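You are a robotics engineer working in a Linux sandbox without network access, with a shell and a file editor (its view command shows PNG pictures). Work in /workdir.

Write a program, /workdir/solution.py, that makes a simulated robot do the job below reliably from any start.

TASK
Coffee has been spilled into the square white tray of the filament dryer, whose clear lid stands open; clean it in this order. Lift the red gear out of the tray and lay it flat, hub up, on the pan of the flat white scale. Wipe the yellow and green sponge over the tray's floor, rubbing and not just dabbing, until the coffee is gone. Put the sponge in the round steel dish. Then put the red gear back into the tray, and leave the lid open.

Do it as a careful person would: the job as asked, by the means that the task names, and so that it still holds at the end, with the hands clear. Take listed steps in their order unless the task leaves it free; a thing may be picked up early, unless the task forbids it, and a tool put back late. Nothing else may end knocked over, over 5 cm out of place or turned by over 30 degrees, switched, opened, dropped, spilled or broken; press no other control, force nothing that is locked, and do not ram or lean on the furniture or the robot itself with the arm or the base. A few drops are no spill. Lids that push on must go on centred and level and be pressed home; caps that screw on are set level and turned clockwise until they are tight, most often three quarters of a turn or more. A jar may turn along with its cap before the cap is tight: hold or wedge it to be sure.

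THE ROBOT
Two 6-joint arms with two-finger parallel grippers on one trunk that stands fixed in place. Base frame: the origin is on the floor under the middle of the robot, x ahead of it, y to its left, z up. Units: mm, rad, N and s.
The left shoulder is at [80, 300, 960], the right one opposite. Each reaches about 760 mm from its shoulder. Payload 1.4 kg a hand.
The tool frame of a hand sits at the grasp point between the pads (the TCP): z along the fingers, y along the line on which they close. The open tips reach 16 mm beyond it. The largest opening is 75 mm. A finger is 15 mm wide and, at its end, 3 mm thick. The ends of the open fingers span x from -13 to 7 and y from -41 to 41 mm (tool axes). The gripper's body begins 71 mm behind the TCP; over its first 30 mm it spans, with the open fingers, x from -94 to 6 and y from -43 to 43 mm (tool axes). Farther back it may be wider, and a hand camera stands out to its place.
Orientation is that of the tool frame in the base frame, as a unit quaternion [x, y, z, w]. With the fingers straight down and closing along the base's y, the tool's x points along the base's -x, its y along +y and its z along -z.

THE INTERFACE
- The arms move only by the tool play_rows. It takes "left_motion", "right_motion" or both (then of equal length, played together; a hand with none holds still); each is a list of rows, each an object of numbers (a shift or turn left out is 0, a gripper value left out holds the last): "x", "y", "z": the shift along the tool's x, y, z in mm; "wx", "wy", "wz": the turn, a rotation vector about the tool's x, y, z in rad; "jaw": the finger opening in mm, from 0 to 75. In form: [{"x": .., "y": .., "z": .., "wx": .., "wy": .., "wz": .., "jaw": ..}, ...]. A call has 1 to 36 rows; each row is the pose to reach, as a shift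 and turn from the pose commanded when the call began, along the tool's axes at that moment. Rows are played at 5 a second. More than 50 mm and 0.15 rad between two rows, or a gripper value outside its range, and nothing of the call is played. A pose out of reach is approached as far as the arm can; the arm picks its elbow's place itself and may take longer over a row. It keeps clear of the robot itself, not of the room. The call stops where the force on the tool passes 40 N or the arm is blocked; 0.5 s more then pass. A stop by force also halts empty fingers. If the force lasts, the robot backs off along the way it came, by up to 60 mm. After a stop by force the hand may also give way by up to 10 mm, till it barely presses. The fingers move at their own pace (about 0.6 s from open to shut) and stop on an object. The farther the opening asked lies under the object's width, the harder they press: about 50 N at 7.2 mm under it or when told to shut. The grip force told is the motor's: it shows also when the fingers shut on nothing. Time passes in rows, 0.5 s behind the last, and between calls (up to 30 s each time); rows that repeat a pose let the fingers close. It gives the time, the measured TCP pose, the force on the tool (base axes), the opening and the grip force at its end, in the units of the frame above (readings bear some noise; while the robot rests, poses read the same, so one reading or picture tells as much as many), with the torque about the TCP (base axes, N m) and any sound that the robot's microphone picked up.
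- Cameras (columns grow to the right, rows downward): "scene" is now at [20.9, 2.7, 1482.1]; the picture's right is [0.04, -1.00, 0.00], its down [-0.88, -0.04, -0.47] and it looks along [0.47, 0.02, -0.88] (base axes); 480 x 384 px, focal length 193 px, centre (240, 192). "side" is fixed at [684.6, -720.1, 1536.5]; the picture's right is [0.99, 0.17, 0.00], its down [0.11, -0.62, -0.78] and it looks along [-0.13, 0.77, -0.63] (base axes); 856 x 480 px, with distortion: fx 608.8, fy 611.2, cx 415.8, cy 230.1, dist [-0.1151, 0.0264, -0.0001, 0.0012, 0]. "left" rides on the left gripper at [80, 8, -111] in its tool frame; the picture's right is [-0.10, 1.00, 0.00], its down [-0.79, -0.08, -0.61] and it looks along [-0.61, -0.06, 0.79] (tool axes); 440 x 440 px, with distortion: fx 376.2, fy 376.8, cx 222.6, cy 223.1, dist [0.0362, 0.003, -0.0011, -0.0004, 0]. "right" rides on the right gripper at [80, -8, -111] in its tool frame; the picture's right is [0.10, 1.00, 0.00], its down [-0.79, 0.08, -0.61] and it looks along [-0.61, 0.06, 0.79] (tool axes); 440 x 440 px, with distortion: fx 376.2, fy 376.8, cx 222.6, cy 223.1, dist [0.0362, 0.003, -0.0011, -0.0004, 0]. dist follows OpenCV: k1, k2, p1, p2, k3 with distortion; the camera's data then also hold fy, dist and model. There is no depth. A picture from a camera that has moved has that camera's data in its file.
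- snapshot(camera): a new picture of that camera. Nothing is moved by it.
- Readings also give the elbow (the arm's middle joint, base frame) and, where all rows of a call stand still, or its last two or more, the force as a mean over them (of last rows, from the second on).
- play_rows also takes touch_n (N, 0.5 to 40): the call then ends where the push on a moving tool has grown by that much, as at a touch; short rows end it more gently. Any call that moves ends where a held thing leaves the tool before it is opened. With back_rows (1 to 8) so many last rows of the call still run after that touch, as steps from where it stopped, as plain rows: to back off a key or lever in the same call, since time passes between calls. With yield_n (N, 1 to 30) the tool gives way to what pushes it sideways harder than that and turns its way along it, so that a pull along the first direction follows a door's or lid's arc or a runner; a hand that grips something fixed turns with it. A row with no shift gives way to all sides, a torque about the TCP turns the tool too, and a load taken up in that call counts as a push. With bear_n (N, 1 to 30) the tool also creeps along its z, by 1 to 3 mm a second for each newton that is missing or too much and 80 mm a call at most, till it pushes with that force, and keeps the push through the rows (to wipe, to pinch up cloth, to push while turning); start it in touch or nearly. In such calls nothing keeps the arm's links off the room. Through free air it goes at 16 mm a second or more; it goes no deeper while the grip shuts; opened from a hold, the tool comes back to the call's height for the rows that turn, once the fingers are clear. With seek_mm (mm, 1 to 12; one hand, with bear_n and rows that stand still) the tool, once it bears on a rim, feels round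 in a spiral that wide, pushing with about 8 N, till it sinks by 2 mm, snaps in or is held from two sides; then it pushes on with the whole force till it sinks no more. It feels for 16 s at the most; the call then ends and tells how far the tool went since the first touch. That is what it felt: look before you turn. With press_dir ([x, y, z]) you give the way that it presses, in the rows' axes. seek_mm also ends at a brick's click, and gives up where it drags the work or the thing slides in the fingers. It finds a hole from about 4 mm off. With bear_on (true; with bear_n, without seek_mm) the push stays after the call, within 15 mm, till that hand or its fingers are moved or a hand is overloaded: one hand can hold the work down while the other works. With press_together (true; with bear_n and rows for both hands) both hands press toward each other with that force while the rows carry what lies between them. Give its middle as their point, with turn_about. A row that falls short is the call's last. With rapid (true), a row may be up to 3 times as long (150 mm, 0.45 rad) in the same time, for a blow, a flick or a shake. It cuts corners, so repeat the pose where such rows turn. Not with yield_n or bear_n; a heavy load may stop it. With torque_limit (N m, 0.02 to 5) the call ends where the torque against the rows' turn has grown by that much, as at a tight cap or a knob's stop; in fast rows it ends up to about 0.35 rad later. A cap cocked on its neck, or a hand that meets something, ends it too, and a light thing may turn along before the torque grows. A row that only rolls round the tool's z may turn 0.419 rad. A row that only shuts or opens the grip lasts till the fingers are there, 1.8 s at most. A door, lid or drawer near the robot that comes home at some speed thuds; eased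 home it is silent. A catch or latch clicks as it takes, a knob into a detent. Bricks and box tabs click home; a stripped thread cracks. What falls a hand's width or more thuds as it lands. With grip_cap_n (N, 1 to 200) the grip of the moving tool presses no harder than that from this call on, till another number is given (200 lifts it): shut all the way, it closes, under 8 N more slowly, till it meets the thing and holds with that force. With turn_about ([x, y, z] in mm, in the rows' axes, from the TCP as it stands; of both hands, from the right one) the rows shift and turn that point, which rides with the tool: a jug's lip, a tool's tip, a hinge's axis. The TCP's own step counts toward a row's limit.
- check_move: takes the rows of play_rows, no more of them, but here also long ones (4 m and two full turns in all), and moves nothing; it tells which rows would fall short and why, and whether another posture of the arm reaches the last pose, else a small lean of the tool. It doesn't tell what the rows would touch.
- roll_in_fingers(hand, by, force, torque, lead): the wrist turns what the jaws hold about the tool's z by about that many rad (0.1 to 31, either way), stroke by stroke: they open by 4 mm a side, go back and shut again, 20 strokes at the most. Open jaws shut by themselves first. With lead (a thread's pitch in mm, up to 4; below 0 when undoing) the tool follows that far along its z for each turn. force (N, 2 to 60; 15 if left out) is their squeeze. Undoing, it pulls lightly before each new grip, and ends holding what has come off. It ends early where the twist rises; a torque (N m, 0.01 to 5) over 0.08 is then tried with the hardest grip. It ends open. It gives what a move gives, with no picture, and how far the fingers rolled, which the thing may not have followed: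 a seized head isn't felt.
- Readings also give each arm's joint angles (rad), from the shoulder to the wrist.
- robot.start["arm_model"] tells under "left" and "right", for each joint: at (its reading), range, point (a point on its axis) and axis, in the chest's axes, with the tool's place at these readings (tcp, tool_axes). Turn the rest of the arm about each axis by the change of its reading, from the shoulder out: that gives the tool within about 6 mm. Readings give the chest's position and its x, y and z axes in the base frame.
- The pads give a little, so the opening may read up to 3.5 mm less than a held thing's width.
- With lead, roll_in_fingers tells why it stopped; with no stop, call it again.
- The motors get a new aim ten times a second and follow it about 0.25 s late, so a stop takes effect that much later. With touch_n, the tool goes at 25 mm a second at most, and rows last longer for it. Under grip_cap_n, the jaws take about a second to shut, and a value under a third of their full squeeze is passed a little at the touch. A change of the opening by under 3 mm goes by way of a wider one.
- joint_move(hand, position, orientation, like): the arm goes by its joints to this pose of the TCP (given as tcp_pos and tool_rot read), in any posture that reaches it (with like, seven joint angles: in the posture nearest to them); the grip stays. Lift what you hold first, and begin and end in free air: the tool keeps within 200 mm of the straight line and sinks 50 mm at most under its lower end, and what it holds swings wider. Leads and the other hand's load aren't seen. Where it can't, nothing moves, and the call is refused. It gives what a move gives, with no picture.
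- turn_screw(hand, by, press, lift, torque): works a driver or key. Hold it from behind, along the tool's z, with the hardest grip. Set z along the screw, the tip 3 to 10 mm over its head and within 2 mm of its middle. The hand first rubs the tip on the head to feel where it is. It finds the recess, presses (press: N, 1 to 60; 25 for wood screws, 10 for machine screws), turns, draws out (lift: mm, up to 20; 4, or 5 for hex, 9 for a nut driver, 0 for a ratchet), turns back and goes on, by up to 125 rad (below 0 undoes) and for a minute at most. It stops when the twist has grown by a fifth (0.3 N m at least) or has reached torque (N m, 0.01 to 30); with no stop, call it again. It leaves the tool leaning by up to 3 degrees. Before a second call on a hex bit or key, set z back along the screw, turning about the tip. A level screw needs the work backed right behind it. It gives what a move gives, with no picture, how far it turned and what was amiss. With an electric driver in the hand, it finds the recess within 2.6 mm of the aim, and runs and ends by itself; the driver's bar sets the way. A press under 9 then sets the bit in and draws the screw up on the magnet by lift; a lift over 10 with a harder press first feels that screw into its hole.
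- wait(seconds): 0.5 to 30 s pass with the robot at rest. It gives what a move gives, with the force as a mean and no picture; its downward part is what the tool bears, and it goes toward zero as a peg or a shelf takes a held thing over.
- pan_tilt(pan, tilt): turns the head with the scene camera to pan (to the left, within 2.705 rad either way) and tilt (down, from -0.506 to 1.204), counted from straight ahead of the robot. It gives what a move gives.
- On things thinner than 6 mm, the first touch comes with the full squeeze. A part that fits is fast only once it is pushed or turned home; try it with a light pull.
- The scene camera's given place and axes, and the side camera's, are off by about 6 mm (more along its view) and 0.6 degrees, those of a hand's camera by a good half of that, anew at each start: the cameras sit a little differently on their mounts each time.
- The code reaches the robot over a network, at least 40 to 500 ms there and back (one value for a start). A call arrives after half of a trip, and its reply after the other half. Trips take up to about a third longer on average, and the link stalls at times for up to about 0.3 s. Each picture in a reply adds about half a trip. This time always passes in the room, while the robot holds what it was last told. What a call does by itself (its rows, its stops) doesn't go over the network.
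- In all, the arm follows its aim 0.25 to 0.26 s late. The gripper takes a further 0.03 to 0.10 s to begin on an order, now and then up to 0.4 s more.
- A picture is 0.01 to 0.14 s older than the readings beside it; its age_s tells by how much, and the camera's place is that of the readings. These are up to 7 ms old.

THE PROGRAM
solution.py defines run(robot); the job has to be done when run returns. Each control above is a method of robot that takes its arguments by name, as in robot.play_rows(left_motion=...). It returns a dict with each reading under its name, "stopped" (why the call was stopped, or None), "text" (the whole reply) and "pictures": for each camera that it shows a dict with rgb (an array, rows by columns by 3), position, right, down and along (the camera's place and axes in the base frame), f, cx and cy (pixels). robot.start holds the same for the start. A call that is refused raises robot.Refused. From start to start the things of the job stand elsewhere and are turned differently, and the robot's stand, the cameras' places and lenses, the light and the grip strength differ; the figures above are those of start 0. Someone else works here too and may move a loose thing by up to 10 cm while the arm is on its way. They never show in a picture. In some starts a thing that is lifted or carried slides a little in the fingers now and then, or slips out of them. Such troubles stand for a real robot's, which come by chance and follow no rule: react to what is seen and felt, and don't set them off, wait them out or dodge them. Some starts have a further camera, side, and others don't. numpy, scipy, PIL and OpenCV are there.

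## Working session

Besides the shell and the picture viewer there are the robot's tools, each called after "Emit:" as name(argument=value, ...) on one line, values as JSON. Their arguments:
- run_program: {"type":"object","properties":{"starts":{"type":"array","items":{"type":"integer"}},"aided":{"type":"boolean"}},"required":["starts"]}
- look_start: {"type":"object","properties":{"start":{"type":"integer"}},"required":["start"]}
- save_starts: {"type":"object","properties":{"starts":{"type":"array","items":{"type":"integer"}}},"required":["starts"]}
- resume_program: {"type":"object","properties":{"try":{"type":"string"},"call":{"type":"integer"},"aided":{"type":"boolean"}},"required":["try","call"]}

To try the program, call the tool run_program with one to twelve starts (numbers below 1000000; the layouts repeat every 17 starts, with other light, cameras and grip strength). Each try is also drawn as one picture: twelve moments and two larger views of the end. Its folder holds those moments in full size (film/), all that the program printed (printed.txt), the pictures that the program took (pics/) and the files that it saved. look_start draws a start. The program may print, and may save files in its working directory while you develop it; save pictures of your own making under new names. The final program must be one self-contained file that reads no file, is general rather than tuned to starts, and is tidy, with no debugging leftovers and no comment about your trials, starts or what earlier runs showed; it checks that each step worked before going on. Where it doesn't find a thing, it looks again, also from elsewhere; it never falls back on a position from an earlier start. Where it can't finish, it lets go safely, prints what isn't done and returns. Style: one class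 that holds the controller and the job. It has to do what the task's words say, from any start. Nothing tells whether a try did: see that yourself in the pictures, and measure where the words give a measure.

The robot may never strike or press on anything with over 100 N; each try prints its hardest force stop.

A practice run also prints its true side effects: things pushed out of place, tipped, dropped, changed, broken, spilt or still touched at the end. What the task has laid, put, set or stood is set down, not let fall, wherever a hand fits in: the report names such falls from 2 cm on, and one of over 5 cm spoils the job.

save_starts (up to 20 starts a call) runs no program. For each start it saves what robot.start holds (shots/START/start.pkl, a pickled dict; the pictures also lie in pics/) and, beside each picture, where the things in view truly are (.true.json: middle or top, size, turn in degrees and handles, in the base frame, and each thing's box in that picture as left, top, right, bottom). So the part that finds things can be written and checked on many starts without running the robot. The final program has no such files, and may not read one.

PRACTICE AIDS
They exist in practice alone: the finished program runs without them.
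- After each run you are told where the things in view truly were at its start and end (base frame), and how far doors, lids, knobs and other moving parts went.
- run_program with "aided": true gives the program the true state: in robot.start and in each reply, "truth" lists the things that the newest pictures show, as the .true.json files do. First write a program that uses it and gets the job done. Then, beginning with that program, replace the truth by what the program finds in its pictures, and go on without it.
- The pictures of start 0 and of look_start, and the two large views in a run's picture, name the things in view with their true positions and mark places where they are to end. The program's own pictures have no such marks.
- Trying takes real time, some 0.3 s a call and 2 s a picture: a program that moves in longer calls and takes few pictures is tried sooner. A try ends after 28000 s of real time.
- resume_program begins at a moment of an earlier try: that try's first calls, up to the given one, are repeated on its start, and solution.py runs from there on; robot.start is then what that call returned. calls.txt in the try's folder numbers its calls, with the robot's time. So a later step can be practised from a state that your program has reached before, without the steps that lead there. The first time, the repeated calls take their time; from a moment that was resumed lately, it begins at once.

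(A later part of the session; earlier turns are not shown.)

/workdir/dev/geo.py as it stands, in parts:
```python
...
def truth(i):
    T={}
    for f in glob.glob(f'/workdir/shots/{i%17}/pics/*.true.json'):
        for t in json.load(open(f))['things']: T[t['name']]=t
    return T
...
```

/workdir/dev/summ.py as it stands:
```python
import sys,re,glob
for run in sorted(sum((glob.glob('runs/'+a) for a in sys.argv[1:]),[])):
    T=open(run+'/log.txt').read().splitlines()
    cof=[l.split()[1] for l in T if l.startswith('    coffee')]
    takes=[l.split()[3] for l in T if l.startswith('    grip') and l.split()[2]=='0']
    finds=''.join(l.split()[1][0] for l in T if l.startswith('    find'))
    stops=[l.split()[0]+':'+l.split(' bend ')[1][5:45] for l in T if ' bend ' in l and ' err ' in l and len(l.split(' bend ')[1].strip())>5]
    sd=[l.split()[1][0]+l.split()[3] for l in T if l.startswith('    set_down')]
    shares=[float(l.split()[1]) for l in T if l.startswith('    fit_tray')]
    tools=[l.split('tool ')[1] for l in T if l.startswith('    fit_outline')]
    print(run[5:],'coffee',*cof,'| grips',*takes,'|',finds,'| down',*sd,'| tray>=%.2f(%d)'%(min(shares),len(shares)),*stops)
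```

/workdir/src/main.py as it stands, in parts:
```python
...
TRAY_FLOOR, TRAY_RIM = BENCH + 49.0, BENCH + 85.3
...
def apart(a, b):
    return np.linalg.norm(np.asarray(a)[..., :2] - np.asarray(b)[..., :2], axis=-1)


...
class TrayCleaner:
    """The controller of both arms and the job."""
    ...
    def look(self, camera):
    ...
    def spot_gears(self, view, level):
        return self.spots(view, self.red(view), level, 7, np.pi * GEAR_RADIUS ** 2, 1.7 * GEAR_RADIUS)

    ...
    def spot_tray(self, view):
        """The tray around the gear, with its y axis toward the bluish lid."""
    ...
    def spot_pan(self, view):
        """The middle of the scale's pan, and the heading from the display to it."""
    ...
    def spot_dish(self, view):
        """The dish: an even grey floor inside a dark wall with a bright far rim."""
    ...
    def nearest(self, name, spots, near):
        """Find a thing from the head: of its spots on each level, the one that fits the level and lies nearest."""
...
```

Emit:
run_program(starts=[410,411,412,413,414,415], aided=true)

```text
start 410: the program ran to its end; ended at 187 s after 104 calls; force stops 0; side effects: sponge was dropped, not set down; sponge was let fall 7 cm into its place; picture: runs/016_start410/film.png
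truly, at the start (base frame, mm): printed gear middle [495.0, 134.0, 818.0], turned -45.0 degrees; parts scale pan top [320.0, 186.0, 778.0], turned -45.0 degrees; sponge middle [503.0, -204.0, 776.0]; marble dish middle [653.0, -118.0, 781.0], turned -150.0 degrees; dryer chamber top [495.0, 71.0, 809.0], turned -45.0 degrees; printer stop key middle [473.0, 388.0, 790.0], slid to -0.0 (shut 0.0, open 2.0); print key middle [448.0, 413.0, 790.0], slid to -0.0 (shut 0.0, open 2.0); printed bearing block middle [325.0, 382.0, 771.0], turned -45.0 degrees; parts scale middle [308.0, 173.0, 769.0], turned -45.0 degrees; build plate middle [453.0, 523.0, 847.0], turned -45.0 degrees; bed carriage middle [453.0, 523.0, 836.0], slid to 0.0 (shut 0.0, open 130.0); filament dryer lid middle [597.0, 172.0, 940.0], turned to 105.0 degrees (shut 0.0, open 105.0); filament dryer middle [495.0, 71.0, 802.0], turned -45.0 degrees; parts scale tare button middle [286.0, 74.0, 779.0], slid to -0.0 (shut 0.0, open 2.0); filament printer middle [518.0, 557.0, 943.0], turned -45.0 degrees; lower guide tube middle [640.0, 486.0, 898.0]
truly, at the end (base frame, mm): printed gear middle [322.0, 187.0, 787.0], turned -42.0 degrees; parts scale pan top [320.0, 186.0, 778.0], turned -45.0 degrees; sponge middle [592.0, -34.0, 776.0]; marble dish middle [653.0, -118.0, 781.0], turned -150.0 degrees; dryer chamber top [494.0, 60.0, 809.0], turned -44.0 degrees; printed bearing block middle [325.0, 382.0, 771.0], turned -45.0 degrees; parts scale middle [308.0, 173.0, 769.0], turned -45.0 degrees; build plate middle [453.0, 523.0, 847.0], turned -45.0 degrees; bed carriage middle [453.0, 523.0, 836.0], slid to 0.0 (shut 0.0, open 130.0); filament spool middle [180.0, 534.0, 782.0], turned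 -25.0 degrees; parts scale tare button middle [286.0, 74.0, 779.0], slid to -0.0 (shut 0.0, open 2.0); print head cable middle [526.0, 492.0, 1094.0]; print head middle [495.0, 566.0, 1017.0], slid to 0.0 (shut -60.0, open 60.0); filament dryer lid middle [595.0, 163.0, 940.0], turned to 105.0 degrees (shut 0.0, open 105.0); filament tube middle [476.0, 584.0, 1114.0]; glue stick middle [272.0, 647.0, 808.0], turned -45.0 degrees
truly, parts that move: printer stop key slides from 0 (shut) to 2 (open) mm: -0 at the start, -0 to -0 on the way, -0 at the end; print key slides from 0 (shut) to 2 (open) mm: -0 at the start, -0 to -0 on the way, -0 at the end; bed carriage slides from 0 (shut) to 130 (open) mm: 0 at the start, 0 to 0 on the way, 0 at the end; filament dryer lid turns from 0 (shut) to 105 (open) degrees: 105 at the start, 105 to 105 on the way, 105 at the end; parts scale tare button slides from 0 (shut) to 2 (open) mm: -0 at the start, -0 to -0 on the way, -0 at the end; print head slides from -60 (shut) to 60 (open) mm: 0 at the start, 0 to 0 on the way, 0 at the end; turntable switch turns from -12 (shut) to 12 (open) degrees: -12 at the start, -12 to -12 on the way, -12 at the end; turntable plate turns from 0 (shut) to 360 (open) degrees: 0 at the start, 0 to 0 on the way, 0 at the end
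{'left': [1, 0.6508586854803599], 'right': [1, 0.6384999748446495]}
Stopped: the sponge lies where the hand can't get at it. Not done: wipe the tray clean; put the sponge in the dish; put the gear back into the tray.

start 411: the program ran to its end; ended at 291 s after 156 calls; force stops 0; side effects: sponge was dropped, not set down; sponge was let fall 9 cm into its place; picture: runs/016_start411/film.png
truly, at the start (base frame, mm): printed gear middle [566.0, 134.0, 818.0], turned -45.0 degrees; parts scale pan top [391.0, 186.0, 778.0], turned -45.0 degrees; sponge middle [564.0, -168.0, 776.0]; marble dish middle [740.0, -130.0, 781.0], turned 135.0 degrees; dryer chamber top [566.0, 71.0, 809.0], turned -45.0 degrees; parts scale tare button middle [356.0, 74.0, 779.0], slid to -0.0 (shut 0.0, open 2.0); parts scale middle [378.0, 173.0, 769.0], turned -45.0 degrees; filament dryer switch middle [447.0, 51.0, 785.0], turned to -12.0 degrees (shut -12.0, open 12.0); printed bearing block middle [396.0, 382.0, 771.0], turned -45.0 degrees; filament dryer middle [566.0, 71.0, 802.0], turned -45.0 degrees; filament dryer lid middle [667.0, 172.0, 940.0], turned to 105.0 degrees (shut 0.0, open 105.0)
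truly, at the end (base frame, mm): printed gear middle [390.0, 173.0, 787.0], turned -48.0 degrees; parts scale pan top [391.0, 186.0, 778.0], turned -45.0 degrees; sponge middle [675.0, -6.0, 792.0]; marble dish middle [740.0, -130.0, 781.0], turned 135.0 degrees; dryer chamber top [566.0, 71.0, 809.0], turned -45.0 degrees; printed bearing block middle [396.0, 382.0, 771.0], turned -45.0 degrees; parts scale middle [378.0, 173.0, 769.0], turned -45.0 degrees; filament spool middle [251.0, 534.0, 782.0], turned -25.0 degrees; parts scale tare button middle [356.0, 74.0, 779.0], slid to -0.0 (shut 0.0, open 2.0); build plate middle [523.0, 523.0, 847.0], turned -45.0 degrees; bed carriage middle [523.0, 523.0, 836.0], slid to 0.0 (shut 0.0, open 130.0); glue stick middle [343.0, 647.0, 808.0], turned -45.0 degrees; print head middle [566.0, 566.0, 1017.0], slid to 0.0 (shut -60.0, open 60.0); print head cable middle [597.0, 492.0, 1094.0]; filament tube middle [546.0, 584.0, 1114.0]; filament dryer lid middle [667.0, 172.0, 940.0], turned to 105.0 degrees (shut 0.0, open 105.0)
truly, parts that move: parts scale tare button slides from 0 (shut) to 2 (open) mm: -0 at the start, -0 to -0 on the way, -0 at the end; filament dryer switch turns from -12 (shut) to 12 (open) degrees: -12 at the start, -12 to -12 on the way, -12 at the end; filament dryer lid turns from 0 (shut) to 105 (open) degrees: 105 at the start, 105 to 105 on the way, 105 at the end; print key slides from 0 (shut) to 2 (open) mm: -0 at the start, -0 to -0 on the way, -0 at the end; bed carriage slides from 0 (shut) to 130 (open) mm: 0 at the start, 0 to 0 on the way, 0 at the end; print head slides from -60 (shut) to 60 (open) mm: 0 at the start, 0 to 0 on the way, 0 at the end; printer stop key slides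 from 0 (shut) to 2 (open) mm: -0 at the start, -0 to -0 on the way, -0 at the end; turntable switch turns from -12 (shut) to 12 (open) degrees: -12 at the start, -12 to -12 on the way, -12 at the end
{'left': [0, 0.05524105709128746], 'right': [1, 0.6326294537269381]}
Stopped: the right hand did not manage its step. Not done: wipe the tray clean; put the sponge in the dish; put the gear back into the tray.

start 412: the program ran to its end; ended at 315 s after 163 calls; force stops 0; side effects: sponge was dropped, not set down; sponge was let fall 6 cm into its place; picture: runs/016_start412/film.png
truly, at the start (base frame, mm): printed gear middle [566.0, 134.0, 818.0], turned -45.0 degrees; parts scale pan top [391.0, 186.0, 778.0], turned -45.0 degrees; sponge middle [490.0, -100.0, 776.0]; marble dish middle [699.0, -128.0, 781.0], turned -127.0 degrees; dryer chamber top [566.0, 71.0, 809.0], turned -45.0 degrees; printed bearing block middle [396.0, 382.0, 771.0], turned -45.0 degrees; parts scale middle [378.0, 173.0, 769.0], turned -45.0 degrees; print key middle [519.0, 413.0, 790.0], slid to -0.0 (shut 0.0, open 2.0); printer stop key middle [544.0, 388.0, 790.0], slid to -0.0 (shut 0.0, open 2.0); parts scale tare button middle [356.0, 74.0, 779.0], slid to -0.0 (shut 0.0, open 2.0); build plate middle [523.0, 523.0, 847.0], turned -45.0 degrees; bed carriage middle [523.0, 523.0, 836.0], slid to 0.0 (shut 0.0, open 130.0); filament dryer switch middle [447.0, 51.0, 785.0], turned to -12.0 degrees (shut -12.0, open 12.0); filament spool middle [251.0, 534.0, 782.0], turned -25.0 degrees; filament dryer middle [566.0, 71.0, 802.0], turned -45.0 degrees; filament dryer lid middle [667.0, 172.0, 940.0], turned to 105.0 degrees (shut 0.0, open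 105.0)
truly, at the end (base frame, mm): printed gear middle [559.0, 96.0, 818.0], turned -38.0 degrees; parts scale pan top [391.0, 186.0, 778.0], turned -45.0 degrees; sponge middle [708.0, -121.0, 806.0]; marble dish middle [699.0, -128.0, 781.0], turned -127.0 degrees; dryer chamber top [566.0, 71.0, 809.0], turned -45.0 degrees; printed bearing block middle [396.0, 382.0, 771.0], turned -45.0 degrees; parts scale middle [378.0, 173.0, 769.0], turned -45.0 degrees; filament spool middle [251.0, 534.0, 782.0], turned -25.0 degrees; print key middle [519.0, 413.0, 790.0], slid to -0.0 (shut 0.0, open 2.0); parts scale tare button middle [356.0, 74.0, 779.0], slid to -0.0 (shut 0.0, open 2.0); printer stop key middle [544.0, 388.0, 790.0], slid to -0.0 (shut 0.0, open 2.0); build plate middle [523.0, 523.0, 847.0], turned -45.0 degrees; bed carriage middle [523.0, 523.0, 836.0], slid to 0.0 (shut 0.0, open 130.0); filament dryer switch middle [447.0, 51.0, 785.0], turned to -12.0 degrees (shut -12.0, open 12.0); glue stick middle [343.0, 647.0, 808.0], turned -45.0 degrees; print head cable middle [597.0, 492.0, 1094.0]
truly, parts that move: print key slides from 0 (shut) to 2 (open) mm: -0 at the start, -0 to -0 on the way, -0 at the end; printer stop key slides from 0 (shut) to 2 (open) mm: -0 at the start, -0 to -0 on the way, -0 at the end; parts scale tare button slides from 0 (shut) to 2 (open) mm: -0 at the start, -0 to -0 on the way, -0 at the end; bed carriage slides from 0 (shut) to 130 (open) mm: 0 at the start, 0 to 0 on the way, 0 at the end; filament dryer switch turns from -12 (shut) to 12 (open) degrees: -12 at the start, -12 to -12 on the way, -12 at the end; filament dryer lid turns from 0 (shut) to 105 (open) degrees: 105 at the start, 105 to 105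 on the way, 105 at the end; print head slides from -60 (shut) to 60 (open) mm: 0 at the start, 0 to 0 on the way, 0 at the end; turntable switch turns from -12 (shut) to 12 (open) degrees: -12 at the start, -12 to -12 on the way, -12 at the end
{'left': [0, 0.882271522810473], 'right': [1, 0.8024377236514324]}
All steps are done.

start 413: the program ran to its end; ended at 155 s after 89 calls; force stops 0; side effects: sponge was dropped, not set down; sponge was let fall 5 cm into its place; picture: runs/016_start413/film.png
truly, at the start (base frame, mm): printed gear middle [601.0, 99.0, 818.0], turned -45.0 degrees; parts scale pan top [426.0, 151.0, 778.0], turned -45.0 degrees; sponge middle [571.0, -183.0, 776.0]; marble dish middle [786.0, -133.0, 781.0], turned 134.0 degrees; dryer chamber top [601.0, 35.0, 809.0], turned -45.0 degrees; printed bearing block middle [431.0, 346.0, 771.0], turned -45.0 degrees; parts scale middle [414.0, 138.0, 769.0], turned -45.0 degrees; print key middle [554.0, 378.0, 790.0], slid to -0.0 (shut 0.0, open 2.0); printer stop key middle [579.0, 353.0, 790.0], slid to -0.0 (shut 0.0, open 2.0); build plate middle [559.0, 488.0, 847.0], turned -45.0 degrees; filament spool middle [286.0, 499.0, 782.0], turned -25.0 degrees; bed carriage middle [559.0, 488.0, 836.0], slid to 0.0 (shut 0.0, open 130.0); parts scale tare button middle [392.0, 38.0, 779.0], slid to -0.0 (shut 0.0, open 2.0); filament printer middle [624.0, 522.0, 943.0], turned -45.0 degrees; print head middle [601.0, 531.0, 1017.0], slid to 0.0 (shut -60.0, open 60.0); filament dryer middle [601.0, 35.0, 802.0], turned -45.0 degrees
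truly, at the end (base frame, mm): printed gear middle [429.0, 142.0, 787.0], turned -45.0 degrees; parts scale pan top [426.0, 151.0, 778.0], turned -45.0 degrees; sponge middle [757.0, -94.0, 817.0]; marble dish middle [786.0, -133.0, 781.0], turned 134.0 degrees; dryer chamber top [601.0, 35.0, 809.0], turned -45.0 degrees; printed bearing block middle [431.0, 346.0, 771.0], turned -45.0 degrees; filament spool middle [286.0, 499.0, 782.0], turned -25.0 degrees; parts scale middle [414.0, 138.0, 769.0], turned -45.0 degrees; build plate middle [559.0, 488.0, 847.0], turned -45.0 degrees; bed carriage middle [559.0, 488.0, 836.0], slid to 0.0 (shut 0.0, open 130.0); glue stick middle [378.0, 612.0, 808.0], turned -45.0 degrees; parts scale tare button middle [392.0, 38.0, 779.0], slid to -0.0 (shut 0.0, open 2.0); print head middle [601.0, 531.0, 1017.0], slid to 0.0 (shut -60.0, open 60.0); print head cable middle [632.0, 456.0, 1094.0]; filament tube middle [582.0, 548.0, 1114.0]; printer gantry middle [611.0, 572.0, 1027.0], slid to 0.0 (shut 0.0, open 135.0)
truly, parts that move: print key slides from 0 (shut) to 2 (open) mm: -0 at the start, -0 to -0 on the way, -0 at the end; printer stop key slides from 0 (shut) to 2 (open) mm: -0 at the start, -0 to -0 on the way, -0 at the end; bed carriage slides from 0 (shut) to 130 (open) mm: 0 at the start, 0 to 0 on the way, 0 at the end; parts scale tare button slides from 0 (shut) to 2 (open) mm: -0 at the start, -0 to -0 on the way, -0 at the end; print head slides from -60 (shut) to 60 (open) mm: 0 at the start, 0 to 0 on the way, 0 at the end; printer switch turns from -12 (shut) to 12 (open) degrees: -12 at the start, -12 to -12 on the way, -12 at the end; filament dryer lid turns from 0 (shut) to 105 (open) degrees: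 105 at the start, 105 to 105 on the way, 105 at the end; turntable switch turns from -12 (shut) to 12 (open) degrees: -12 at the start, -12 to -12 on the way, -12 at the end
{'left': [1, 0.6914868700456378], 'right': [1, 0.7599636821263117]}
Stopped: the sponge lies where the hand can't get at it. Not done: wipe the tray clean; put the sponge in the dish; put the gear back into the tray.

start 414: the program ran to its end; ended at 260 s after 161 calls; force stops 0; side effects: none; picture: runs/016_start414/film.png
truly, at the start (base frame, mm): printed gear middle [636.0, 134.0, 818.0], turned -45.0 degrees; parts scale pan top [462.0, 186.0, 778.0], turned -45.0 degrees; sponge middle [646.0, -194.0, 776.0]; marble dish middle [795.0, -107.0, 781.0], turned 125.0 degrees; dryer chamber top [636.0, 71.0, 809.0], turned -45.0 degrees; printed bearing block middle [467.0, 382.0, 771.0], turned -45.0 degrees; parts scale middle [449.0, 173.0, 769.0], turned -45.0 degrees; printer stop key middle [614.0, 388.0, 790.0], slid to -0.0 (shut 0.0, open 2.0); filament spool middle [322.0, 534.0, 782.0], turned -25.0 degrees; build plate middle [594.0, 523.0, 847.0], turned -45.0 degrees; bed carriage middle [594.0, 523.0, 836.0], slid to 0.0 (shut 0.0, open 130.0); filament dryer middle [636.0, 71.0, 802.0], turned -45.0 degrees; glue stick middle [414.0, 647.0, 808.0], turned -45.0 degrees; filament dryer lid middle [738.0, 172.0, 940.0], turned to 105.0 degrees (shut 0.0, open 105.0); filament printer middle [659.0, 557.0, 943.0], turned -45.0 degrees; print head middle [637.0, 566.0, 1017.0], slid to 0.0 (shut -60.0, open 60.0)
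truly, at the end (base frame, mm): printed gear middle [642.0, 101.0, 818.0], turned -45.0 degrees; parts scale pan top [462.0, 186.0, 778.0], turned -45.0 degrees; sponge middle [793.0, -108.0, 790.0]; marble dish middle [795.0, -107.0, 781.0], turned 125.0 degrees; dryer chamber top [636.0, 71.0, 809.0], turned -45.0 degrees; printed bearing block middle [467.0, 382.0, 771.0], turned -45.0 degrees; filament spool middle [322.0, 534.0, 782.0], turned -25.0 degrees; parts scale middle [449.0, 173.0, 769.0], turned -45.0 degrees; build plate middle [594.0, 523.0, 847.0], turned -45.0 degrees; glue stick middle [414.0, 647.0, 808.0], turned -45.0 degrees; bed carriage middle [594.0, 523.0, 836.0], slid to 0.0 (shut 0.0, open 130.0); print head middle [637.0, 566.0, 1017.0], slid to 0.0 (shut -60.0, open 60.0); print head cable middle [667.0, 492.0, 1094.0]; filament tube middle [617.0, 584.0, 1114.0]
truly, parts that move: printer stop key slides from 0 (shut) to 2 (open) mm: -0 at the start, -0 to -0 on the way, -0 at the end; bed carriage slides from 0 (shut) to 130 (open) mm: 0 at the start, 0 to 0 on the way, 0 at the end; filament dryer lid turns from 0 (shut) to 105 (open) degrees: 105 at the start, 105 to 105 on the way, 105 at the end; print head slides from -60 (shut) to 60 (open) mm: 0 at the start, 0 to 0 on the way, 0 at the end; parts scale tare button slides from 0 (shut) to 2 (open) mm: -0 at the start, -0 to -0 on the way, -0 at the end; print key slides from 0 (shut) to 2 (open) mm: -0 at the start, -0 to -0 on the way, -0 at the end; filament dryer switch turns from -12 (shut) to 12 (open) degrees: -12 at the start, -12 to -12 on the way, -12 at the end; turntable plate turns from 0 (shut) to 360 (open) degrees: 0 at the start, 0 to 0 on the way, 0 at the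 end
{'left': [0, 0.7942514852495394], 'right': [0, 0.6746443190119193]}
All steps are done.

start 415: the program ran to its end; ended at 261 s after 161 calls; force stops 0; side effects: none; picture: runs/016_start415/film.png
truly, at the start (base frame, mm): printed gear middle [566.0, 64.0, 818.0], turned -45.0 degrees; parts scale pan top [391.0, 115.0, 778.0], turned -45.0 degrees; sponge middle [577.0, -257.0, 776.0]; marble dish middle [704.0, -129.0, 781.0], turned 133.0 degrees; dryer chamber top [566.0, 0.0, 809.0], turned -45.0 degrees; printed bearing block middle [396.0, 311.0, 771.0], turned -45.0 degrees; filament spool middle [251.0, 463.0, 782.0], turned -25.0 degrees; printer switch middle [387.0, 471.0, 786.0], turned to -12.0 degrees (shut -12.0, open 12.0); parts scale tare button middle [356.0, 3.0, 779.0], slid to -0.0 (shut 0.0, open 2.0); print head cable middle [597.0, 421.0, 1094.0]; print head middle [566.0, 495.0, 1017.0], slid to 0.0 (shut -60.0, open 60.0); build plate middle [523.0, 453.0, 847.0], turned -45.0 degrees; print key middle [519.0, 342.0, 790.0], slid to -0.0 (shut 0.0, open 2.0); filament tube middle [546.0, 513.0, 1114.0]; bed carriage middle [523.0, 453.0, 836.0], slid to 0.0 (shut 0.0, open 130.0); parts scale middle [378.0, 103.0, 769.0], turned -45.0 degrees
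truly, at the end (base frame, mm): printed gear middle [563.0, 34.0, 818.0], turned -42.0 degrees; parts scale pan top [391.0, 115.0, 778.0], turned -45.0 degrees; sponge middle [704.0, -128.0, 790.0]; marble dish middle [704.0, -129.0, 781.0], turned 134.0 degrees; dryer chamber top [566.0, 0.0, 809.0], turned -45.0 degrees; printed bearing block middle [396.0, 311.0, 771.0], turned -45.0 degrees; filament spool middle [251.0, 463.0, 782.0], turned -25.0 degrees; build plate middle [523.0, 453.0, 847.0], turned -45.0 degrees; bed carriage middle [523.0, 453.0, 836.0], slid to 0.0 (shut 0.0, open 130.0); glue stick middle [343.0, 576.0, 808.0], turned -45.0 degrees; parts scale middle [378.0, 103.0, 769.0], turned -45.0 degrees; print head middle [566.0, 495.0, 1017.0], slid to 0.0 (shut -60.0, open 60.0); print head cable middle [597.0, 421.0, 1094.0]; filament tube middle [546.0, 513.0, 1114.0]; printer gantry middle [576.0, 536.0, 1027.0], slid to 0.0 (shut 0.0, open 135.0); filament printer middle [588.0, 486.0, 943.0], turned -45.0 degrees
truly, parts that move: printer switch turns from -12 (shut) to 12 (open) degrees: -12 at the start, -12 to -12 on the way, -12 at the end; parts scale tare button slides from 0 (shut) to 2 (open) mm: -0 at the start, -0 to -0 on the way, -0 at the end; print head slides from -60 (shut) to 60 (open) mm: 0 at the start, 0 to 0 on the way, 0 at the end; print key slides from 0 (shut) to 2 (open) mm: -0 at the start, -0 to -0 on the way, -0 at the end; bed carriage slides from 0 (shut) to 130 (open) mm: 0 at the start, 0 to 0 on the way, 0 at the end; printer stop key slides from 0 (shut) to 2 (open) mm: -0 at the start, -0 to -0 on the way, -0 at the end; filament dryer lid turns from 0 (shut) to 105 (open) degrees: 105 at the start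, 105 to 105 on the way, 105 at the end; filament dryer switch turns from -12 (shut) to 12 (open) degrees: -12 at the start, -12 to -12 on the way, -12 at the end
{'left': [1, 0.1408659083233391], 'right': [1, 0.10241148864454212]}
All steps are done.
```

```bash
cd /workdir && python dev/summ.py '016*'; cut -c1-210 runs/016_start410/log.txt | sed -n 20,175p
```

```text
016_start410 coffee 301 | grips 14.40 44.30 0.00 25.20 | tsdgsggsss | down T0.87 | tray>=0.72(2)
016_start411 coffee 299 | grips 14.50 0.00 14.60 41.50 0.00 | tsdgsgggsssssss | down T-0.64 | tray>=0.71(2)
016_start412 coffee 306 0 | grips 14.80 0.10 14.70 43.40 0.00 27.20 14.80 | tsdgsgggsssgg | down T-0.74 T14.44 T-1.23 | tray>=0.66(3)
016_start413 coffee 311 | grips 14.50 42.10 0.00 | tsdgsggss | down T0.05 | tray>=0.75(2)
016_start414 coffee 301 0 | grips 14.80 0.00 14.50 43.40 0.20 42.70 14.90 | tsdgsgggsssgg | down T4.53 T-5.04 T-1.15 | tray>=0.76(3)
016_start415 coffee 297 0 | grips 14.40 44.60 0.00 45.10 14.70 0.00 14.80 | tsdgsggsssggg | down T-0.10 T7.77 T-0.17 | tray>=0.72(3)
    find dish [665.6,-118.2,772.]
14 snap scene find<nearest
    find gear [502.6,137.3,809.]
15 snap scene find<nearest
    find sponge [510.9,-209.2,760.]
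16 19.4s l register<survey to [444.,162.,944.] d 224.00 err [0.1,-1.1,-2.3] 0.20 F [-4.5,3.2,-2.1] jaw 75.00 0.10 bend 0.88 
17 snap left register<survey
    calibrate_mount [0.2,-2.3,-1.5]
    fit_tray 0.72
    register [4.4,7.1,-2.3] [-0.9,1.8,0.2]
18 27.4s l park<survey to [294.,327.,958.] d 222.00 err [-1.5,0.7,1.7] 0.50 F [2.9,-0.7,0.] jaw 75.00 0.10 bend 1.68 
19 snap scene on_pan<put_gear
    spot_pan [323.3,190.1,778.] 45.00
20 snap scene find<nearest
    find gear [502.8,137.4,809.]
    best_pose 12.00 [501.,139.1,835.7] head -44.00 tilt 12.00 gap 19.23 bend 1.00
21 32.0s l take_gear<put_gear to [496.,144.,890.] d 282.00 err [1.7,-1.1,-1.9] 0.20 F [-2.3,0.6,0.1] jaw 36.00 0.10 bend 0.89 
22 snap left take_gear<put_gear
    measure [498.2,137.8,811.8] [0.4,-0.2,-0.] 0.68 tool [11.3,-3.4,75.8]
23 34.1s l take_gear<put_gear to [496.,139.,861.] d 28.00 err [-1.2,-0.5,-1.3] 0.30 F [-0.3,1.3,1.6] jaw 36.00 0.10 bend 0.98 
24 snap left take_gear<put_gear
    measure [497.6,137.2,811.7] [-0.1,0.1,0.] 0.57 tool [6.9,0.5,47.2]
25 36.0s l take_gear<put_gear to [496.,139.,847.] d 12.00 err [-0.4,0.5,-0.6] 0.50 F [0.1,-0.7,1.6] jaw 36.00 0.10 bend 1.00 
26 snap left take_gear<put_gear
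    measure [497.4,137.9,811.9] [-0.2,0.2,-0.] 0.65 tool [4.5,0.3,34.7]
27 38.1s l take_gear<put_gear to [496.,140.,837.] d 10.00 err [0.6,0.8,-0.8] 0.50 F [-0.2,-0.5,1.8] jaw 36.00 0.20 bend 1.03 
28 snap left take_gear<put_gear
    measure [498.1,139.1,811.5] [0.1,-0.1,-0.] 0.53 tool [2.7,0.3,24.3]
    grip 29 0 14.40 31.10 [496.9,140.2,835.8] 
30 snap scene on_pan<lay_gear
    spot_pan [325.3,190.1,778.] 45.00
31 43.6s l rise<carry to [497.,140.,892.] d 56.00 err [1.3,0.8,0.1] 0.20 F [-0.5,0.5,-2.7] jaw 14.40 31.40 bend 0.86 
32 46.3s l carry<lay_gear to [322.,191.,892.] d 183.00 err [1.7,-1.5,2.] 0.30 F [3.7,-1.2,0.3] jaw 14.40 31.20 bend 1.85 
33 snap scene on_pan<lay_gear
    spot_pan [323.3,190.1,778.] 45.00
34 snap left set_down<lay_gear
35 50.0s l set_down<lay_gear to [322.,191.,818.] d 75.00 err [-2.3,0.2,-2.3] 0.60 F [-0.3,-0.3,1.6] jaw 14.40 30.90 bend 2.03 
36 51.9s l touch_down<set_down to [322.,191.,794.] d 22.00 err [-0.6,0.2,8.9] 0.40 F [-2.8,-0.9,11.1] jaw 14.40 32.00 bend 2.05 
37 snap left set_down<lay_gear
38 snap scene set_down<lay_gear
    set_down True rest 0.87
39 54.2s l let_go<lay_gear to [322.,191.,803.] d 0.00 err [0.2,0.,0.8] 0.00 F [-2.1,-0.1,3.8] jaw 14.40 31.90 bend 2.05 
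    grip 40 36.00 35.60 0.10 [321.7,191.2,803.9] 
41 58.2s l rise<park to [322.,191.,890.] d 86.00 err [2.3,0.1,2.7] 0.30 F [0.3,-0.3,-2.3] jaw 35.60 0.00 bend 1.85 
42 60.9s l park<let_go to [294.,327.,958.] d 153.00 err [-1.3,-0.8,-1.9] 0.70 F [-3.5,-1.1,-1.8] jaw 35.60 0.00 bend 1.68 
43 snap scene find<nearest
    find gear [326.8,190.6,778.]
44 snap scene on_pan<lay_gear
    spot_pan [323.3,190.1,778.] 45.00
45 65.5s r register<wipe to [431.,3.,944.] d 361.00 err [0.4,-0.8,-2.3] 0.70 F [-7.4,-7.1,-3.2] jaw 74.70 0.00 bend 0.57 
46 snap right register<wipe
    calibrate_mount [-1.3,-1.,4.5]
    fit_tray 0.78
    register [8.4,9.,-0.3] [1.7,-1.1,-4.3]
    coffee 301 [-30.2,-28.] [33.2,32.]
47 73.8s r park<wipe to [328.,-331.,950.] d 360.00 err [-1.3,-0.2,1.8] 0.30 F [3.8,0.1,0.8] jaw 74.70 0.20 bend 1.54 
48 snap scene find<nearest
    find sponge [511.,-209.3,760.]
49 76.6s r size_up_sponge<take_sponge to [453.,-221.,925.] d 170.00 err [0.6,0.3,-3.8] 0.30 F [-4.6,-0.5,-1.2] jaw 74.70 0.10 bend 1.16 
50 snap right size_up_sponge<take_sponge
    measure [510.9,-194.9,770.1] [-0.5,0.4,29.6] 0.74 tool [-34.3,13.9,159.3]
    best_pose 1.29 [503.9,-198.8,777.2] head 29.62 tilt 27.47 gap 63.53 bend 1.56 [1.,28.,8.]
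51 79.8s r take_sponge<wipe to [496.,-203.,905.] d 48.00 err [0.4,-0.5,2.8] 0.30 F [6.8,2.1,1.1] jaw 74.70 0.00 bend 1.37 
52 82.1s r take_sponge<wipe to [504.,-199.,827.] d 81.00 err [-0.9,-0.9,-3.] 0.40 F [1.1,-0.7,1.8] jaw 74.70 0.00 bend 1.50 
53 snap right take_sponge<wipe
    measure [510.6,-194.4,771.5] [-0.6,0.2,29.5] 0.53 tool [15.9,1.1,51.]
54 84.0s r take_sponge<wipe to [504.,-198.,807.] d 18.00 err [-0.5,0.4,0.1] 0.50 F [-0.2,0.3,2.5] jaw 74.70 0.20 bend 1.52 
55 snap right take_sponge<wipe
    measure [510.7,-194.7,773.2] [-1.3,2.3,29.9] 0.85 tool [8.,-0.6,33.4]
56 86.1s r take_sponge<wipe to [504.,-198.,793.] d 14.00 err [-0.9,0.6,0.2] 0.60 F [-4.,-1.1,0.5] jaw 74.70 0.10 bend 1.49 
57 87.8s r take_sponge<wipe to [504.,-198.,781.] d 12.00 err [-0.,-1.,-0.5] 0.60 F [0.3,0.5,1.9] jaw 74.70 0.00 bend 1.50 
    grip 58 0 44.30 7.10 [504.2,-199.3,779.3] 
59 93.7s r rise<carry to [504.,-199.,899.] d 120.00 err [1.3,-0.6,1.9] 0.30 F [0.4,-0.3,-3.] jaw 41.70 7.10 bend 1.27 
60 97.0s r carry<rub to [496.,70.,899.] d 270.00 err [0.1,0.4,-2.2] 0.40 F [-5.7,-4.7,-1.3] jaw 41.70 6.70 bend 0.52 
61 98.9s r rub<wipe to [496.,70.,845.] d 52.00 err [0.1,0.9,1.] 0.20 F [0.7,0.,1.6] jaw 41.70 7.20 bend 0.64 
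62 100.8s r rub<wipe to [496.,70.,831.] d 15.00 err [-0.8,-2.1,-1.6] 1.10 F [4.5,2.4,5.9] jaw 41.50 8.20 bend 0.67 
63 102.6s r rub<wipe to [487.,100.,831.] d 33.00 err [0.2,-4.2,-2.4] 1.30 F [1.7,-1.6,5.2] jaw 41.50 8.20 bend 0.52 
64 104.5s r rub<wipe to [527.,61.,831.] d 52.00 err [-1.4,-0.2,-3.2] 0.90 F [-7.8,-2.7,4.3] jaw 41.50 7.20 bend 0.39 
65 106.5s r rub<wipe to [477.,90.,831.] d 56.00 err [-1.,-0.4,-1.7] 0.60 F [8.,4.6,4.4] jaw 41.50 8.00 bend 0.70 
66 108.4s r rub<wipe to [517.,51.,831.] d 56.00 err [-1.5,-0.6,-3.4] 0.80 F [-8.2,-1.8,4.] jaw 41.50 7.70 bend 0.63 
67 110.3s r rub<wipe to [467.,80.,831.] d 56.00 err [-1.5,0.2,-2.6] 0.40 F [-1.8,-5.2,4.1] jaw 41.50 8.00 bend 0.85 
68 112.3s r rub<wipe to [507.,41.,831.] d 57.00 err [-1.4,-0.6,-3.6] 0.90 F [-7.4,-1.3,4.3] jaw 41.50 7.00 bend 0.77 
69 114.2s r rub<wipe to [467.,80.,831.] d 55.00 err [0.7,-1.9,-2.] 0.50 F [6.9,0.6,3.] jaw 41.50 7.50 bend 0.84 
70 116.0s r rub<wipe to [496.,70.,831.] d 29.00 err [-2.5,-1.8,-3.1] 0.90 F [-8.,-4.7,4.4] jaw 41.50 8.20 bend 0.69 
71 117.9s r rub<wipe to [496.,70.,851.] d 23.00 err [-1.1,0.9,1.] 0.30 F [-0.6,-0.3,-1.9] jaw 41.40 7.20 bend 0.62 
    best_pose 3.01 [655.4,-122.1,793.1] head 16.71 tilt 35.00 gap 13.54 bend 0.56
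72 120.0s r rise<carry to [495.,71.,898.] d 46.00 err [-0.3,-0.8,0.6] 0.40 F [0.6,-0.2,-2.] jaw 41.40 6.70 bend 0.51 
73 122.5s r carry<wipe to [597.,-53.,898.] d 160.00 err [-0.7,-0.4,-3.2] 0.60 F [-7.2,-2.2,-1.5] jaw 41.40 7.70 bend 0.65 
    grip 74 75 75.00 0.10 [597.8,-52.6,895.3] 
    grip 75 0 0.00 0.00 [600.5,-52.,898.6] 
    DROPPED right [600.5,-52.,898.6]
76 131.3s r let_go<wipe to [600.,-52.,899.] d 0.00 err [0.,0.,0.] 0.00 F [-1.1,0.3,1.4] jaw 0.00 0.00 bend 0.64 
    grip 77 75.00 75.00 0.20 [600.4,-52.,898.5] 
78 136.2s r park<let_go to [328.,-331.,950.] d 393.00 err [-1.2,-0.8,-0.3] 0.40 F [2.2,0.1,-0.1] jaw 75.00 0.10 bend 1.54 
79 snap scene find<nearest
    find sponge [636.8,-22.3,760.]
80 140.2s r size_up_sponge<take_sponge to [553.,-63.,906.] d 354.00 err [-1.6,0.8,-6.9] 0.70 F [-7.5,-3.9,-2.3] jaw 75.00 0.10 bend 0.54 
81 snap right size_up_sponge<take_sponge
    measure [602.1,-3.4,787.7] [83.5,38.6,38.3] 0.68 tool [-21.2,30.4,130.9]
    measure [602.,-3.5,788.2] [83.,39.1,37.5] 0.68 tool [-21.2,30.4,130.3]
    best_pose 11.24 [597.,-9.,811.1] head 49.13 tilt 34.71 gap 2.17 bend 0.53 [1.,36.,8.]
82 143.8s r take_sponge<wipe to [589.,-18.,905.] d 59.00 err [0.5,-1.4,-2.9] 1.10 F [-7.5,-3.1,-0.8] jaw 75.00 0.00 bend 0.46 
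83 145.7s r take_sponge<wipe to [597.,-9.,861.] d 43.00 err [-0.2,0.6,-1.3] 0.90 F [-1.,-1.1,1.5] jaw 75.00 0.20 bend 0.47 
84 snap right take_sponge<wipe
    measure [611.2,6.6,785.6] [82.3,39.8,38.3] 0.42 tool [27.1,-0.2,72.1]
85 147.9s r take_sponge<wipe to [606.,1.,836.] d 27.00 err [-0.5,-1.2,-0.9] 0.80 F [-4.4,-4.1,0.1] jaw 75.00 0.00 bend 0.48 
86 snap right take_sponge<wipe
    measure [606.8,2.3,788.4] [82.9,39.7,38.1] 0.43 tool [26.7,2.4,38.8]
87 150.0s r take_sponge<wipe to [602.,-3.,823.] d 13.00 err [2.8,1.6,10.6] 0.70 F [-3.1,-0.9,-0.3] jaw 75.00 0.10 bend 0.49 
88 151.5s r take_sponge<wipe to [602.,-3.,823.] d 11.00 err [-0.7,1.9,1.9] 0.20 F [4.3,1.1,-0.5] jaw 75.00 0.10 bend 0.53 
89 153.3s r take_sponge<wipe to [602.,-3.,811.] d 14.00 err [1.4,0.9,11.3] 1.10 F [-8.8,-3.9,4.2] jaw 75.00 0.30 bend 0.51 
90 154.8s r take_sponge<wipe to [602.,-3.,811.] d 11.00 err [0.5,2.,10.8] 1.90 F [-3.7,-2.5,6.5] jaw 75.00 1.00 bend 0.55 
91 156.5s r take_sponge<wipe to [602.,-3.,811.] d 11.00 err [0.8,2.,10.4] 2.00 F [-8.8,-5.3,6.] jaw 75.10 0.30 bend 0.54 
    grip 92 0 25.20 8.20 [592.3,9.1,821.5] 
93 165.9s r rise<carry to [592.,9.,942.] d 120.00 err [-1.5,-3.7,-7.3] 0.40 F [-3.6,-2.5,-1.9] jaw 0.00 8.50 bend 0.58 
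94 167.5s r rise<carry to [592.,9.,942.] d 8.00 err [-0.5,-0.4,-10.2] 0.60 F [-6.8,-3.9,-0.7] jaw 0.00 8.70 bend 0.54 
95 169.0s r rise<carry to [592.,9.,942.] d 10.00 err [-1.,-1.8,-0.8] 0.60 F [-5.5,-1.8,-3.] jaw 0.00 8.80 bend 0.50 
96 170.5s r let_go<wipe to [591.,7.,941.] d 0.00 err [-0.2,0.,7.] 0.30 F [-2.2,-1.2,-0.9] jaw 0.00 9.20 bend 0.48 
    grip 97 75.00 74.90 0.20 [591.9,7.3,945.3] 
98 175.6s r park<let_go to [328.,-331.,950.] d 429.00 err [-3.,-0.2,0.9] 0.60 F [-0.6,-0.1,-0.9] jaw 74.90 0.00 bend 1.54 
99 snap scene find<nearest
    find sponge [621.7,-47.9,760.]
100 179.4s r size_up_sponge<take_sponge to [548.,-81.,914.] d 336.00 err [2.7,-1.,-3.1] 0.90 F [4.8,2.3,1.9] jaw 74.90 0.10 bend 0.46 
101 snap right size_up_sponge<take_sponge
    measure [605.1,-20.8,766.1] [0.1,1.,34.2] 0.61 tool [-18.3,33.1,162.2]
    measure [597.8,-27.6,778.9] [-4.4,10.3,36.3] 0.71 tool [-14.,29.9,146.9]
    best_pose None
    grip 102 36.00 35.60 0.10 [294.7,327.5,956.8] 
    grip 103 75.00 74.90 0.00 [550.,-82.,910.4] 
104 186.4s r park<let_go to [328.,-331.,950.] d 336.00 err [0.2,1.,3.7] 0.20 F [3.4,0.6,0.9] jaw 74.90 0.10 bend 1.52 
```

Emit:
save_starts(starts=[20001,20002,20003,20004,20005,20006,20007,20008,20009,20010,20011,20012,20013,20014,20015,20016,20017,20018,20019,20020])

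```text
shots/20001: start.pkl, pics/000_scene.true.json, pics/000_right.true.json, pics/000_left.true.json, pics/000_side.true.json
shots/20002: start.pkl, pics/000_scene.true.json, pics/000_right.true.json, pics/000_left.true.json, pics/000_side.true.json
shots/20003: start.pkl, pics/000_scene.true.json, pics/000_right.true.json, pics/000_left.true.json, pics/000_side.true.json
shots/20004: start.pkl, pics/000_scene.true.json, pics/000_right.true.json, pics/000_left.true.json, pics/000_side.true.json
shots/20005: start.pkl, pics/000_scene.true.json, pics/000_right.true.json, pics/000_left.true.json, pics/000_side.true.json
shots/20006: start.pkl, pics/000_scene.true.json, pics/000_right.true.json, pics/000_left.true.json, pics/000_side.true.json
shots/20007: start.pkl, pics/000_scene.true.json, pics/000_right.true.json, pics/000_left.true.json, pics/000_side.true.json
shots/20008: start.pkl, pics/000_scene.true.json, pics/000_right.true.json, pics/000_left.true.json, pics/000_side.true.json
shots/20009: start.pkl, pics/000_scene.true.json, pics/000_right.true.json, pics/000_left.true.json, pics/000_side.true.json
shots/20010: start.pkl, pics/000_scene.true.json, pics/000_right.true.json, pics/000_left.true.json, pics/000_side.true.json
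shots/20011: start.pkl, pics/000_scene.true.json, pics/000_right.true.json, pics/000_left.true.json, pics/000_side.true.json
shots/20012: start.pkl, pics/000_scene.true.json, pics/000_right.true.json, pics/000_left.true.json, pics/000_side.true.json
shots/20013: start.pkl, pics/000_scene.true.json, pics/000_right.true.json, pics/000_left.true.json, pics/000_side.true.json
shots/20014: start.pkl, pics/000_scene.true.json, pics/000_right.true.json, pics/000_left.true.json, pics/000_side.true.json
shots/20015: start.pkl, pics/000_scene.true.json, pics/000_right.true.json, pics/000_left.true.json, pics/000_side.true.json
shots/20016: start.pkl, pics/000_scene.true.json, pics/000_right.true.json, pics/000_left.true.json, pics/000_side.true.json
shots/20017: start.pkl, pics/000_scene.true.json, pics/000_right.true.json, pics/000_left.true.json, pics/000_side.true.json
shots/20018: start.pkl, pics/000_scene.true.json, pics/000_right.true.json, pics/000_left.true.json, pics/000_side.true.json
shots/20019: start.pkl, pics/000_scene.true.json, pics/000_right.true.json, pics/000_left.true.json, pics/000_side.true.json
shots/20020: start.pkl, pics/000_scene.true.json, pics/000_right.true.json, pics/000_left.true.json, pics/000_side.true.json
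```

```bash
cd /workdir && cat dev/test_scene.py; ls shots | tr '\n' ' '; ls shots/20001 shots/20001/pics
```

```text
import sys,time,pickle;sys.path[:0]=['dev','src']
from geo import pics,truth
from main import *
np.set_printoptions(precision=1,suppress=True,linewidth=200)
class Fake:
    def __init__(s,st): s.start=st
    def snapshot(s,camera): return dict(pictures={camera:s.p})
for s in list(range(101,113))+list(range(17)):
    T=truth(s)
    if s>100:
        P=pics(f'runs/003_start{s}');p,r=[(p,r) for tag,c,p,r in P if c=='scene' and tag=='parkR'][0]
    else: r=pickle.load(open(f'shots/{s}/start.pkl','rb'));p=r['pictures']['scene']
    f=Fake(r);f.p=p;c=TrayCleaner(f);t0=time.time();v=c.look('scene');tr=c.spot_tray(v)
    if tr is None: print(s,'no tray');continue
    c.tray,c.tray_yaw=tr;e=c.tray-T['dryer chamber']['top']
    rel=lambda a,b:None if a is None else (a-b-e)[:2].round()
    sp=c.spot_sponges(v,BENCH);cs=np.array(T['sponge']['corners'])[:,:2];ee=max([cs[1]-cs[0],cs[2]-cs[1]],key=np.linalg.norm)
    o=f"{s} {e[:2]} {c.tray_yaw} pan {rel(c.spot_pan(v),T['parts scale pan']['top'])} dish {rel(c.spot_dish(v),T['marble dish']['centre'])} gear {[rel(g,T['printed gear']['centre']) for g in c.spot_gears(v,TRAY_FLOOR)]} sp {[(rel(a,T['sponge']['centre']),round((b-bearing(ee)+90)%180-90)) for a,b in sp]} {time.time()-t0:.1f}s".replace('array','')
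    if s>100:
        for tag,cam,p,r in P:
            if tag in('trayL','trayR'):
                c.state=r;f.p=p;t0=time.time();v=c.look(cam);ok=c.calibrate_mount(cam,v);sh,A,O=c.fit_tray(v);tcp,tool=c.pose(cam);err=yawed(c.tray_yaw)@A.T
                o+=f'\n      {cam} {ok} {c.mount[cam]} {sh:.2f} {c.tray+err@(tcp-O)-tcp-e} {np.degrees(turn_of(tool.T@err@tool))} {time.time()-t0:.1f}s'
    print(o)
0 1 10 11 12 13 14 15 16 2 20001 20002 20003 20004 20005 20006 20007 20008 20009 20010 20011 20012 20013 20014 20015 20016 20017 20018 20019 20020 3 4 5 6 7 8 9 shots/20001:
pics
start.pkl

shots/20001/pics:
000_left.json
000_left.png
000_left.true.json
000_right.json
000_right.png
000_right.true.json
000_scene.json
000_scene.png
000_scene.true.json
000_side.json
000_side.png
000_side.true.json
```

```bash
cd /workdir && sed -n 1,40p dev/geo.py && cat > dev/test_head.py <<'EOF'
import sys,time,pickle,os;sys.path[:0]=['dev','src']
from geo import truth
from main import *
np.set_printoptions(precision=0,suppress=True,linewidth=200)
class Fake:
    def __init__(s,st): s.start=st
    def snapshot(s,camera): return dict(pictures={camera:s.start['pictures'][camera]})
a,b=map(int,sys.argv[1:3])
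for s in range(a,b+1):
    if not os.path.exists(f'shots/{s}'): continue
    T=truth(s%17) if False else truth(s)
    r=pickle.load(open(f'shots/{s}/start.pkl','rb'))
    c=TrayCleaner(Fake(r));v=c.look('scene');c.overview=lambda n=0:v
    tr=c.spot_tray(v)
    if tr is None: print(s,s%17,'no tray',len(c.spot_gears(v,TRAY_FLOOR)));continue
    c.tray,c.tray_yaw=tr;e=c.tray-T['dryer chamber']['top']
    def rel(a,name,k):
        return None if a is None else int(apart(a-e,T[name][k])) if name in T else '?'
    pan=c.spot_pan(v);dish=c.spot_dish(v)
    c.pan,c.pan_yaw=pan if pan else (np.array(T['parts scale pan']['top']),45);c.dish=dish if dish is not None else np.array(T['marble dish']['centre'])
    try: sp=c.nearest('sponge',c.spot_sponges,(c.tray+c.dish)/2)
    except RuntimeError: sp=None
    g=c.nearest('gear',c.spot_gears,c.tray)
    print(s,s%17,'tray',int(apart(e,[0,0])),c.tray_yaw,'pan',rel(pan and pan[0],'parts scale pan','top'),pan and pan[1],'dish',rel(dish,'marble dish','centre'),'gear',rel(g,'printed gear','centre'),'sponge',rel(sp,'sponge','centre'))
EOF
```

```text
import numpy as np, cv2, pickle, json, glob
from scipy.spatial.transform import Rotation as Rot
def camRt(p): return np.array([p['right'],p['down'],p['along']],float).T, np.array(p['position'],float)
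def proj(p,X,R=None,t=None):
    if R is None: R,t=camRt(p)
    c=(np.atleast_2d(X)-t)@R; x=c[:,0]/c[:,2];y=c[:,1]/c[:,2]
    k=p.get('dist',np.zeros(5));r2=x*x+y*y;g=1+k[0]*r2+k[1]*r2*r2
    xd=x*g+2*k[2]*x*y+k[3]*(r2+2*x*x);yd=y*g+k[2]*(r2+2*y*y)+2*k[3]*x*y
    return np.c_[p['f']*xd+p['cx'],p.get('fy',p['f'])*yd+p['cy']]
def rays(p,uv):
    K=np.array([[p['f'],0,p['cx']],[0,p.get('fy',p['f']),p['cy']],[0,0,1]])
    n=cv2.undistortPoints(np.array(uv,float).reshape(-1,1,2),K,np.array(p.get('dist',np.zeros(5)),float)).reshape(-1,2)
    return np.c_[n,np.ones(len(n))]
def back(p,uv,z,R=None,t=None):
    if R is None: R,t=camRt(p)
    d=rays(p,uv)@R.T
    return t+d*((z-t[2])/d[:,2])[:,None]
def rect(c,sx,sy,yaw,z,n=20):
    a=np.radians(yaw);M=np.array([[np.cos(a),-np.sin(a)],[np.sin(a),np.cos(a)]])
    q=np.array([[-1,-1],[1,-1],[1,1],[-1,1],[-1,-1]])*[sx/2,sy/2]
    P=np.vstack([np.linspace(q[i],q[i+1],n) for i in range(4)])@M.T+c[:2]
    return np.c_[P,np.full(len(P),z)]
def circ(c,r,z,n=60):
    a=np.linspace(0,2*np.pi,n);return np.c_[c[0]+r*np.cos(a),c[1]+r*np.sin(a),np.full(n,z)]
def draw(im,uv,col,s):
    if np.abs(uv).max()<5000: cv2.polylines(im,[np.round(((uv+.5)*s-.5)*16).astype(np.int32)],False,col,1,cv2.LINE_AA,4)
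def big(p,s): return cv2.resize(p['rgb'][:,:,::-1],None,fx=s,fy=s,interpolation=cv2.INTER_CUBIC)
def pics(run):
    L=pickle.load(open(f'{run}/log.pkl','rb'));out=[];last=None
    for tag,r in L:
        if 'left_tcp_pos' in r: last=r;lt=tag
        for c,p in r.get('pictures',{}).items(): out.append((lt,c,p,last))
    return out
def truth(i):
    T={}
    for f in glob.glob(f'/workdir/shots/{i%17}/pics/*.true.json'):
        for t in json.load(open(f))['things']: T[t['name']]=t
    return T
def ortho(p,c,yaw,z,half,res,R=None,t=None):
    g=np.arange(-half,half+res/2,res);X,Y=np.meshgrid(g,-g);a=np.radians(yaw)
```

```bash
cd /workdir && python dev/test_head.py 20001 20020
```

```text
20001 9 tray 10 -45.0 pan 1 46.0 dish 1 gear 2 sponge 4
20002 10 no tray 1
20003 11 tray 1 -45.0 pan 1 46.0 dish 5 gear 2 sponge 9
20004 12 tray 8 -45.0 pan 5 45.0 dish 4 gear 3 sponge 5
20005 13 tray 10 -43.0 pan 5 45.0 dish 2 gear 2 sponge 8
20006 14 tray 3 -46.0 pan 1 45.0 dish 3 gear 2 sponge 3
20007 15 tray 0 -45.0 pan 2 45.0 dish 3 gear 2 sponge 1
20008 16 tray 20 -45.0 pan 7 45.0 dish 5 gear 5 sponge 1
20009 0 tray 7 -46.0 pan 0 45.0 dish 4 gear 2 sponge 1
20010 1 tray 12 -43.0 pan 1 44.0 dish 4 gear 2 sponge 8
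20011 2 tray 7 -44.0 pan 3 45.0 dish 2 gear 2 sponge 6
20012 3 tray 15 -45.0 pan 3 46.0 dish 4 gear 4 sponge 6
20013 4 tray 11 -44.0 pan 4 45.0 dish 5 gear 2 sponge 2
20014 5 tray 5 -45.0 pan 3 44.0 dish 9 gear 2 sponge 6
20015 6 tray 11 -46.0 pan 2 45.0 dish 6 gear 1 sponge 6
20016 7 tray 2 -45.0 pan 1 45.0 dish 374 gear 2 sponge None
20017 8 no tray 0
20018 9 tray 6 -44.0 pan 2 46.0 dish 4 gear 0 sponge 8
20019 10 tray 13 -44.0 pan 35 224.0 dish 3 gear 2 sponge 0
20020 11 no tray 1
```

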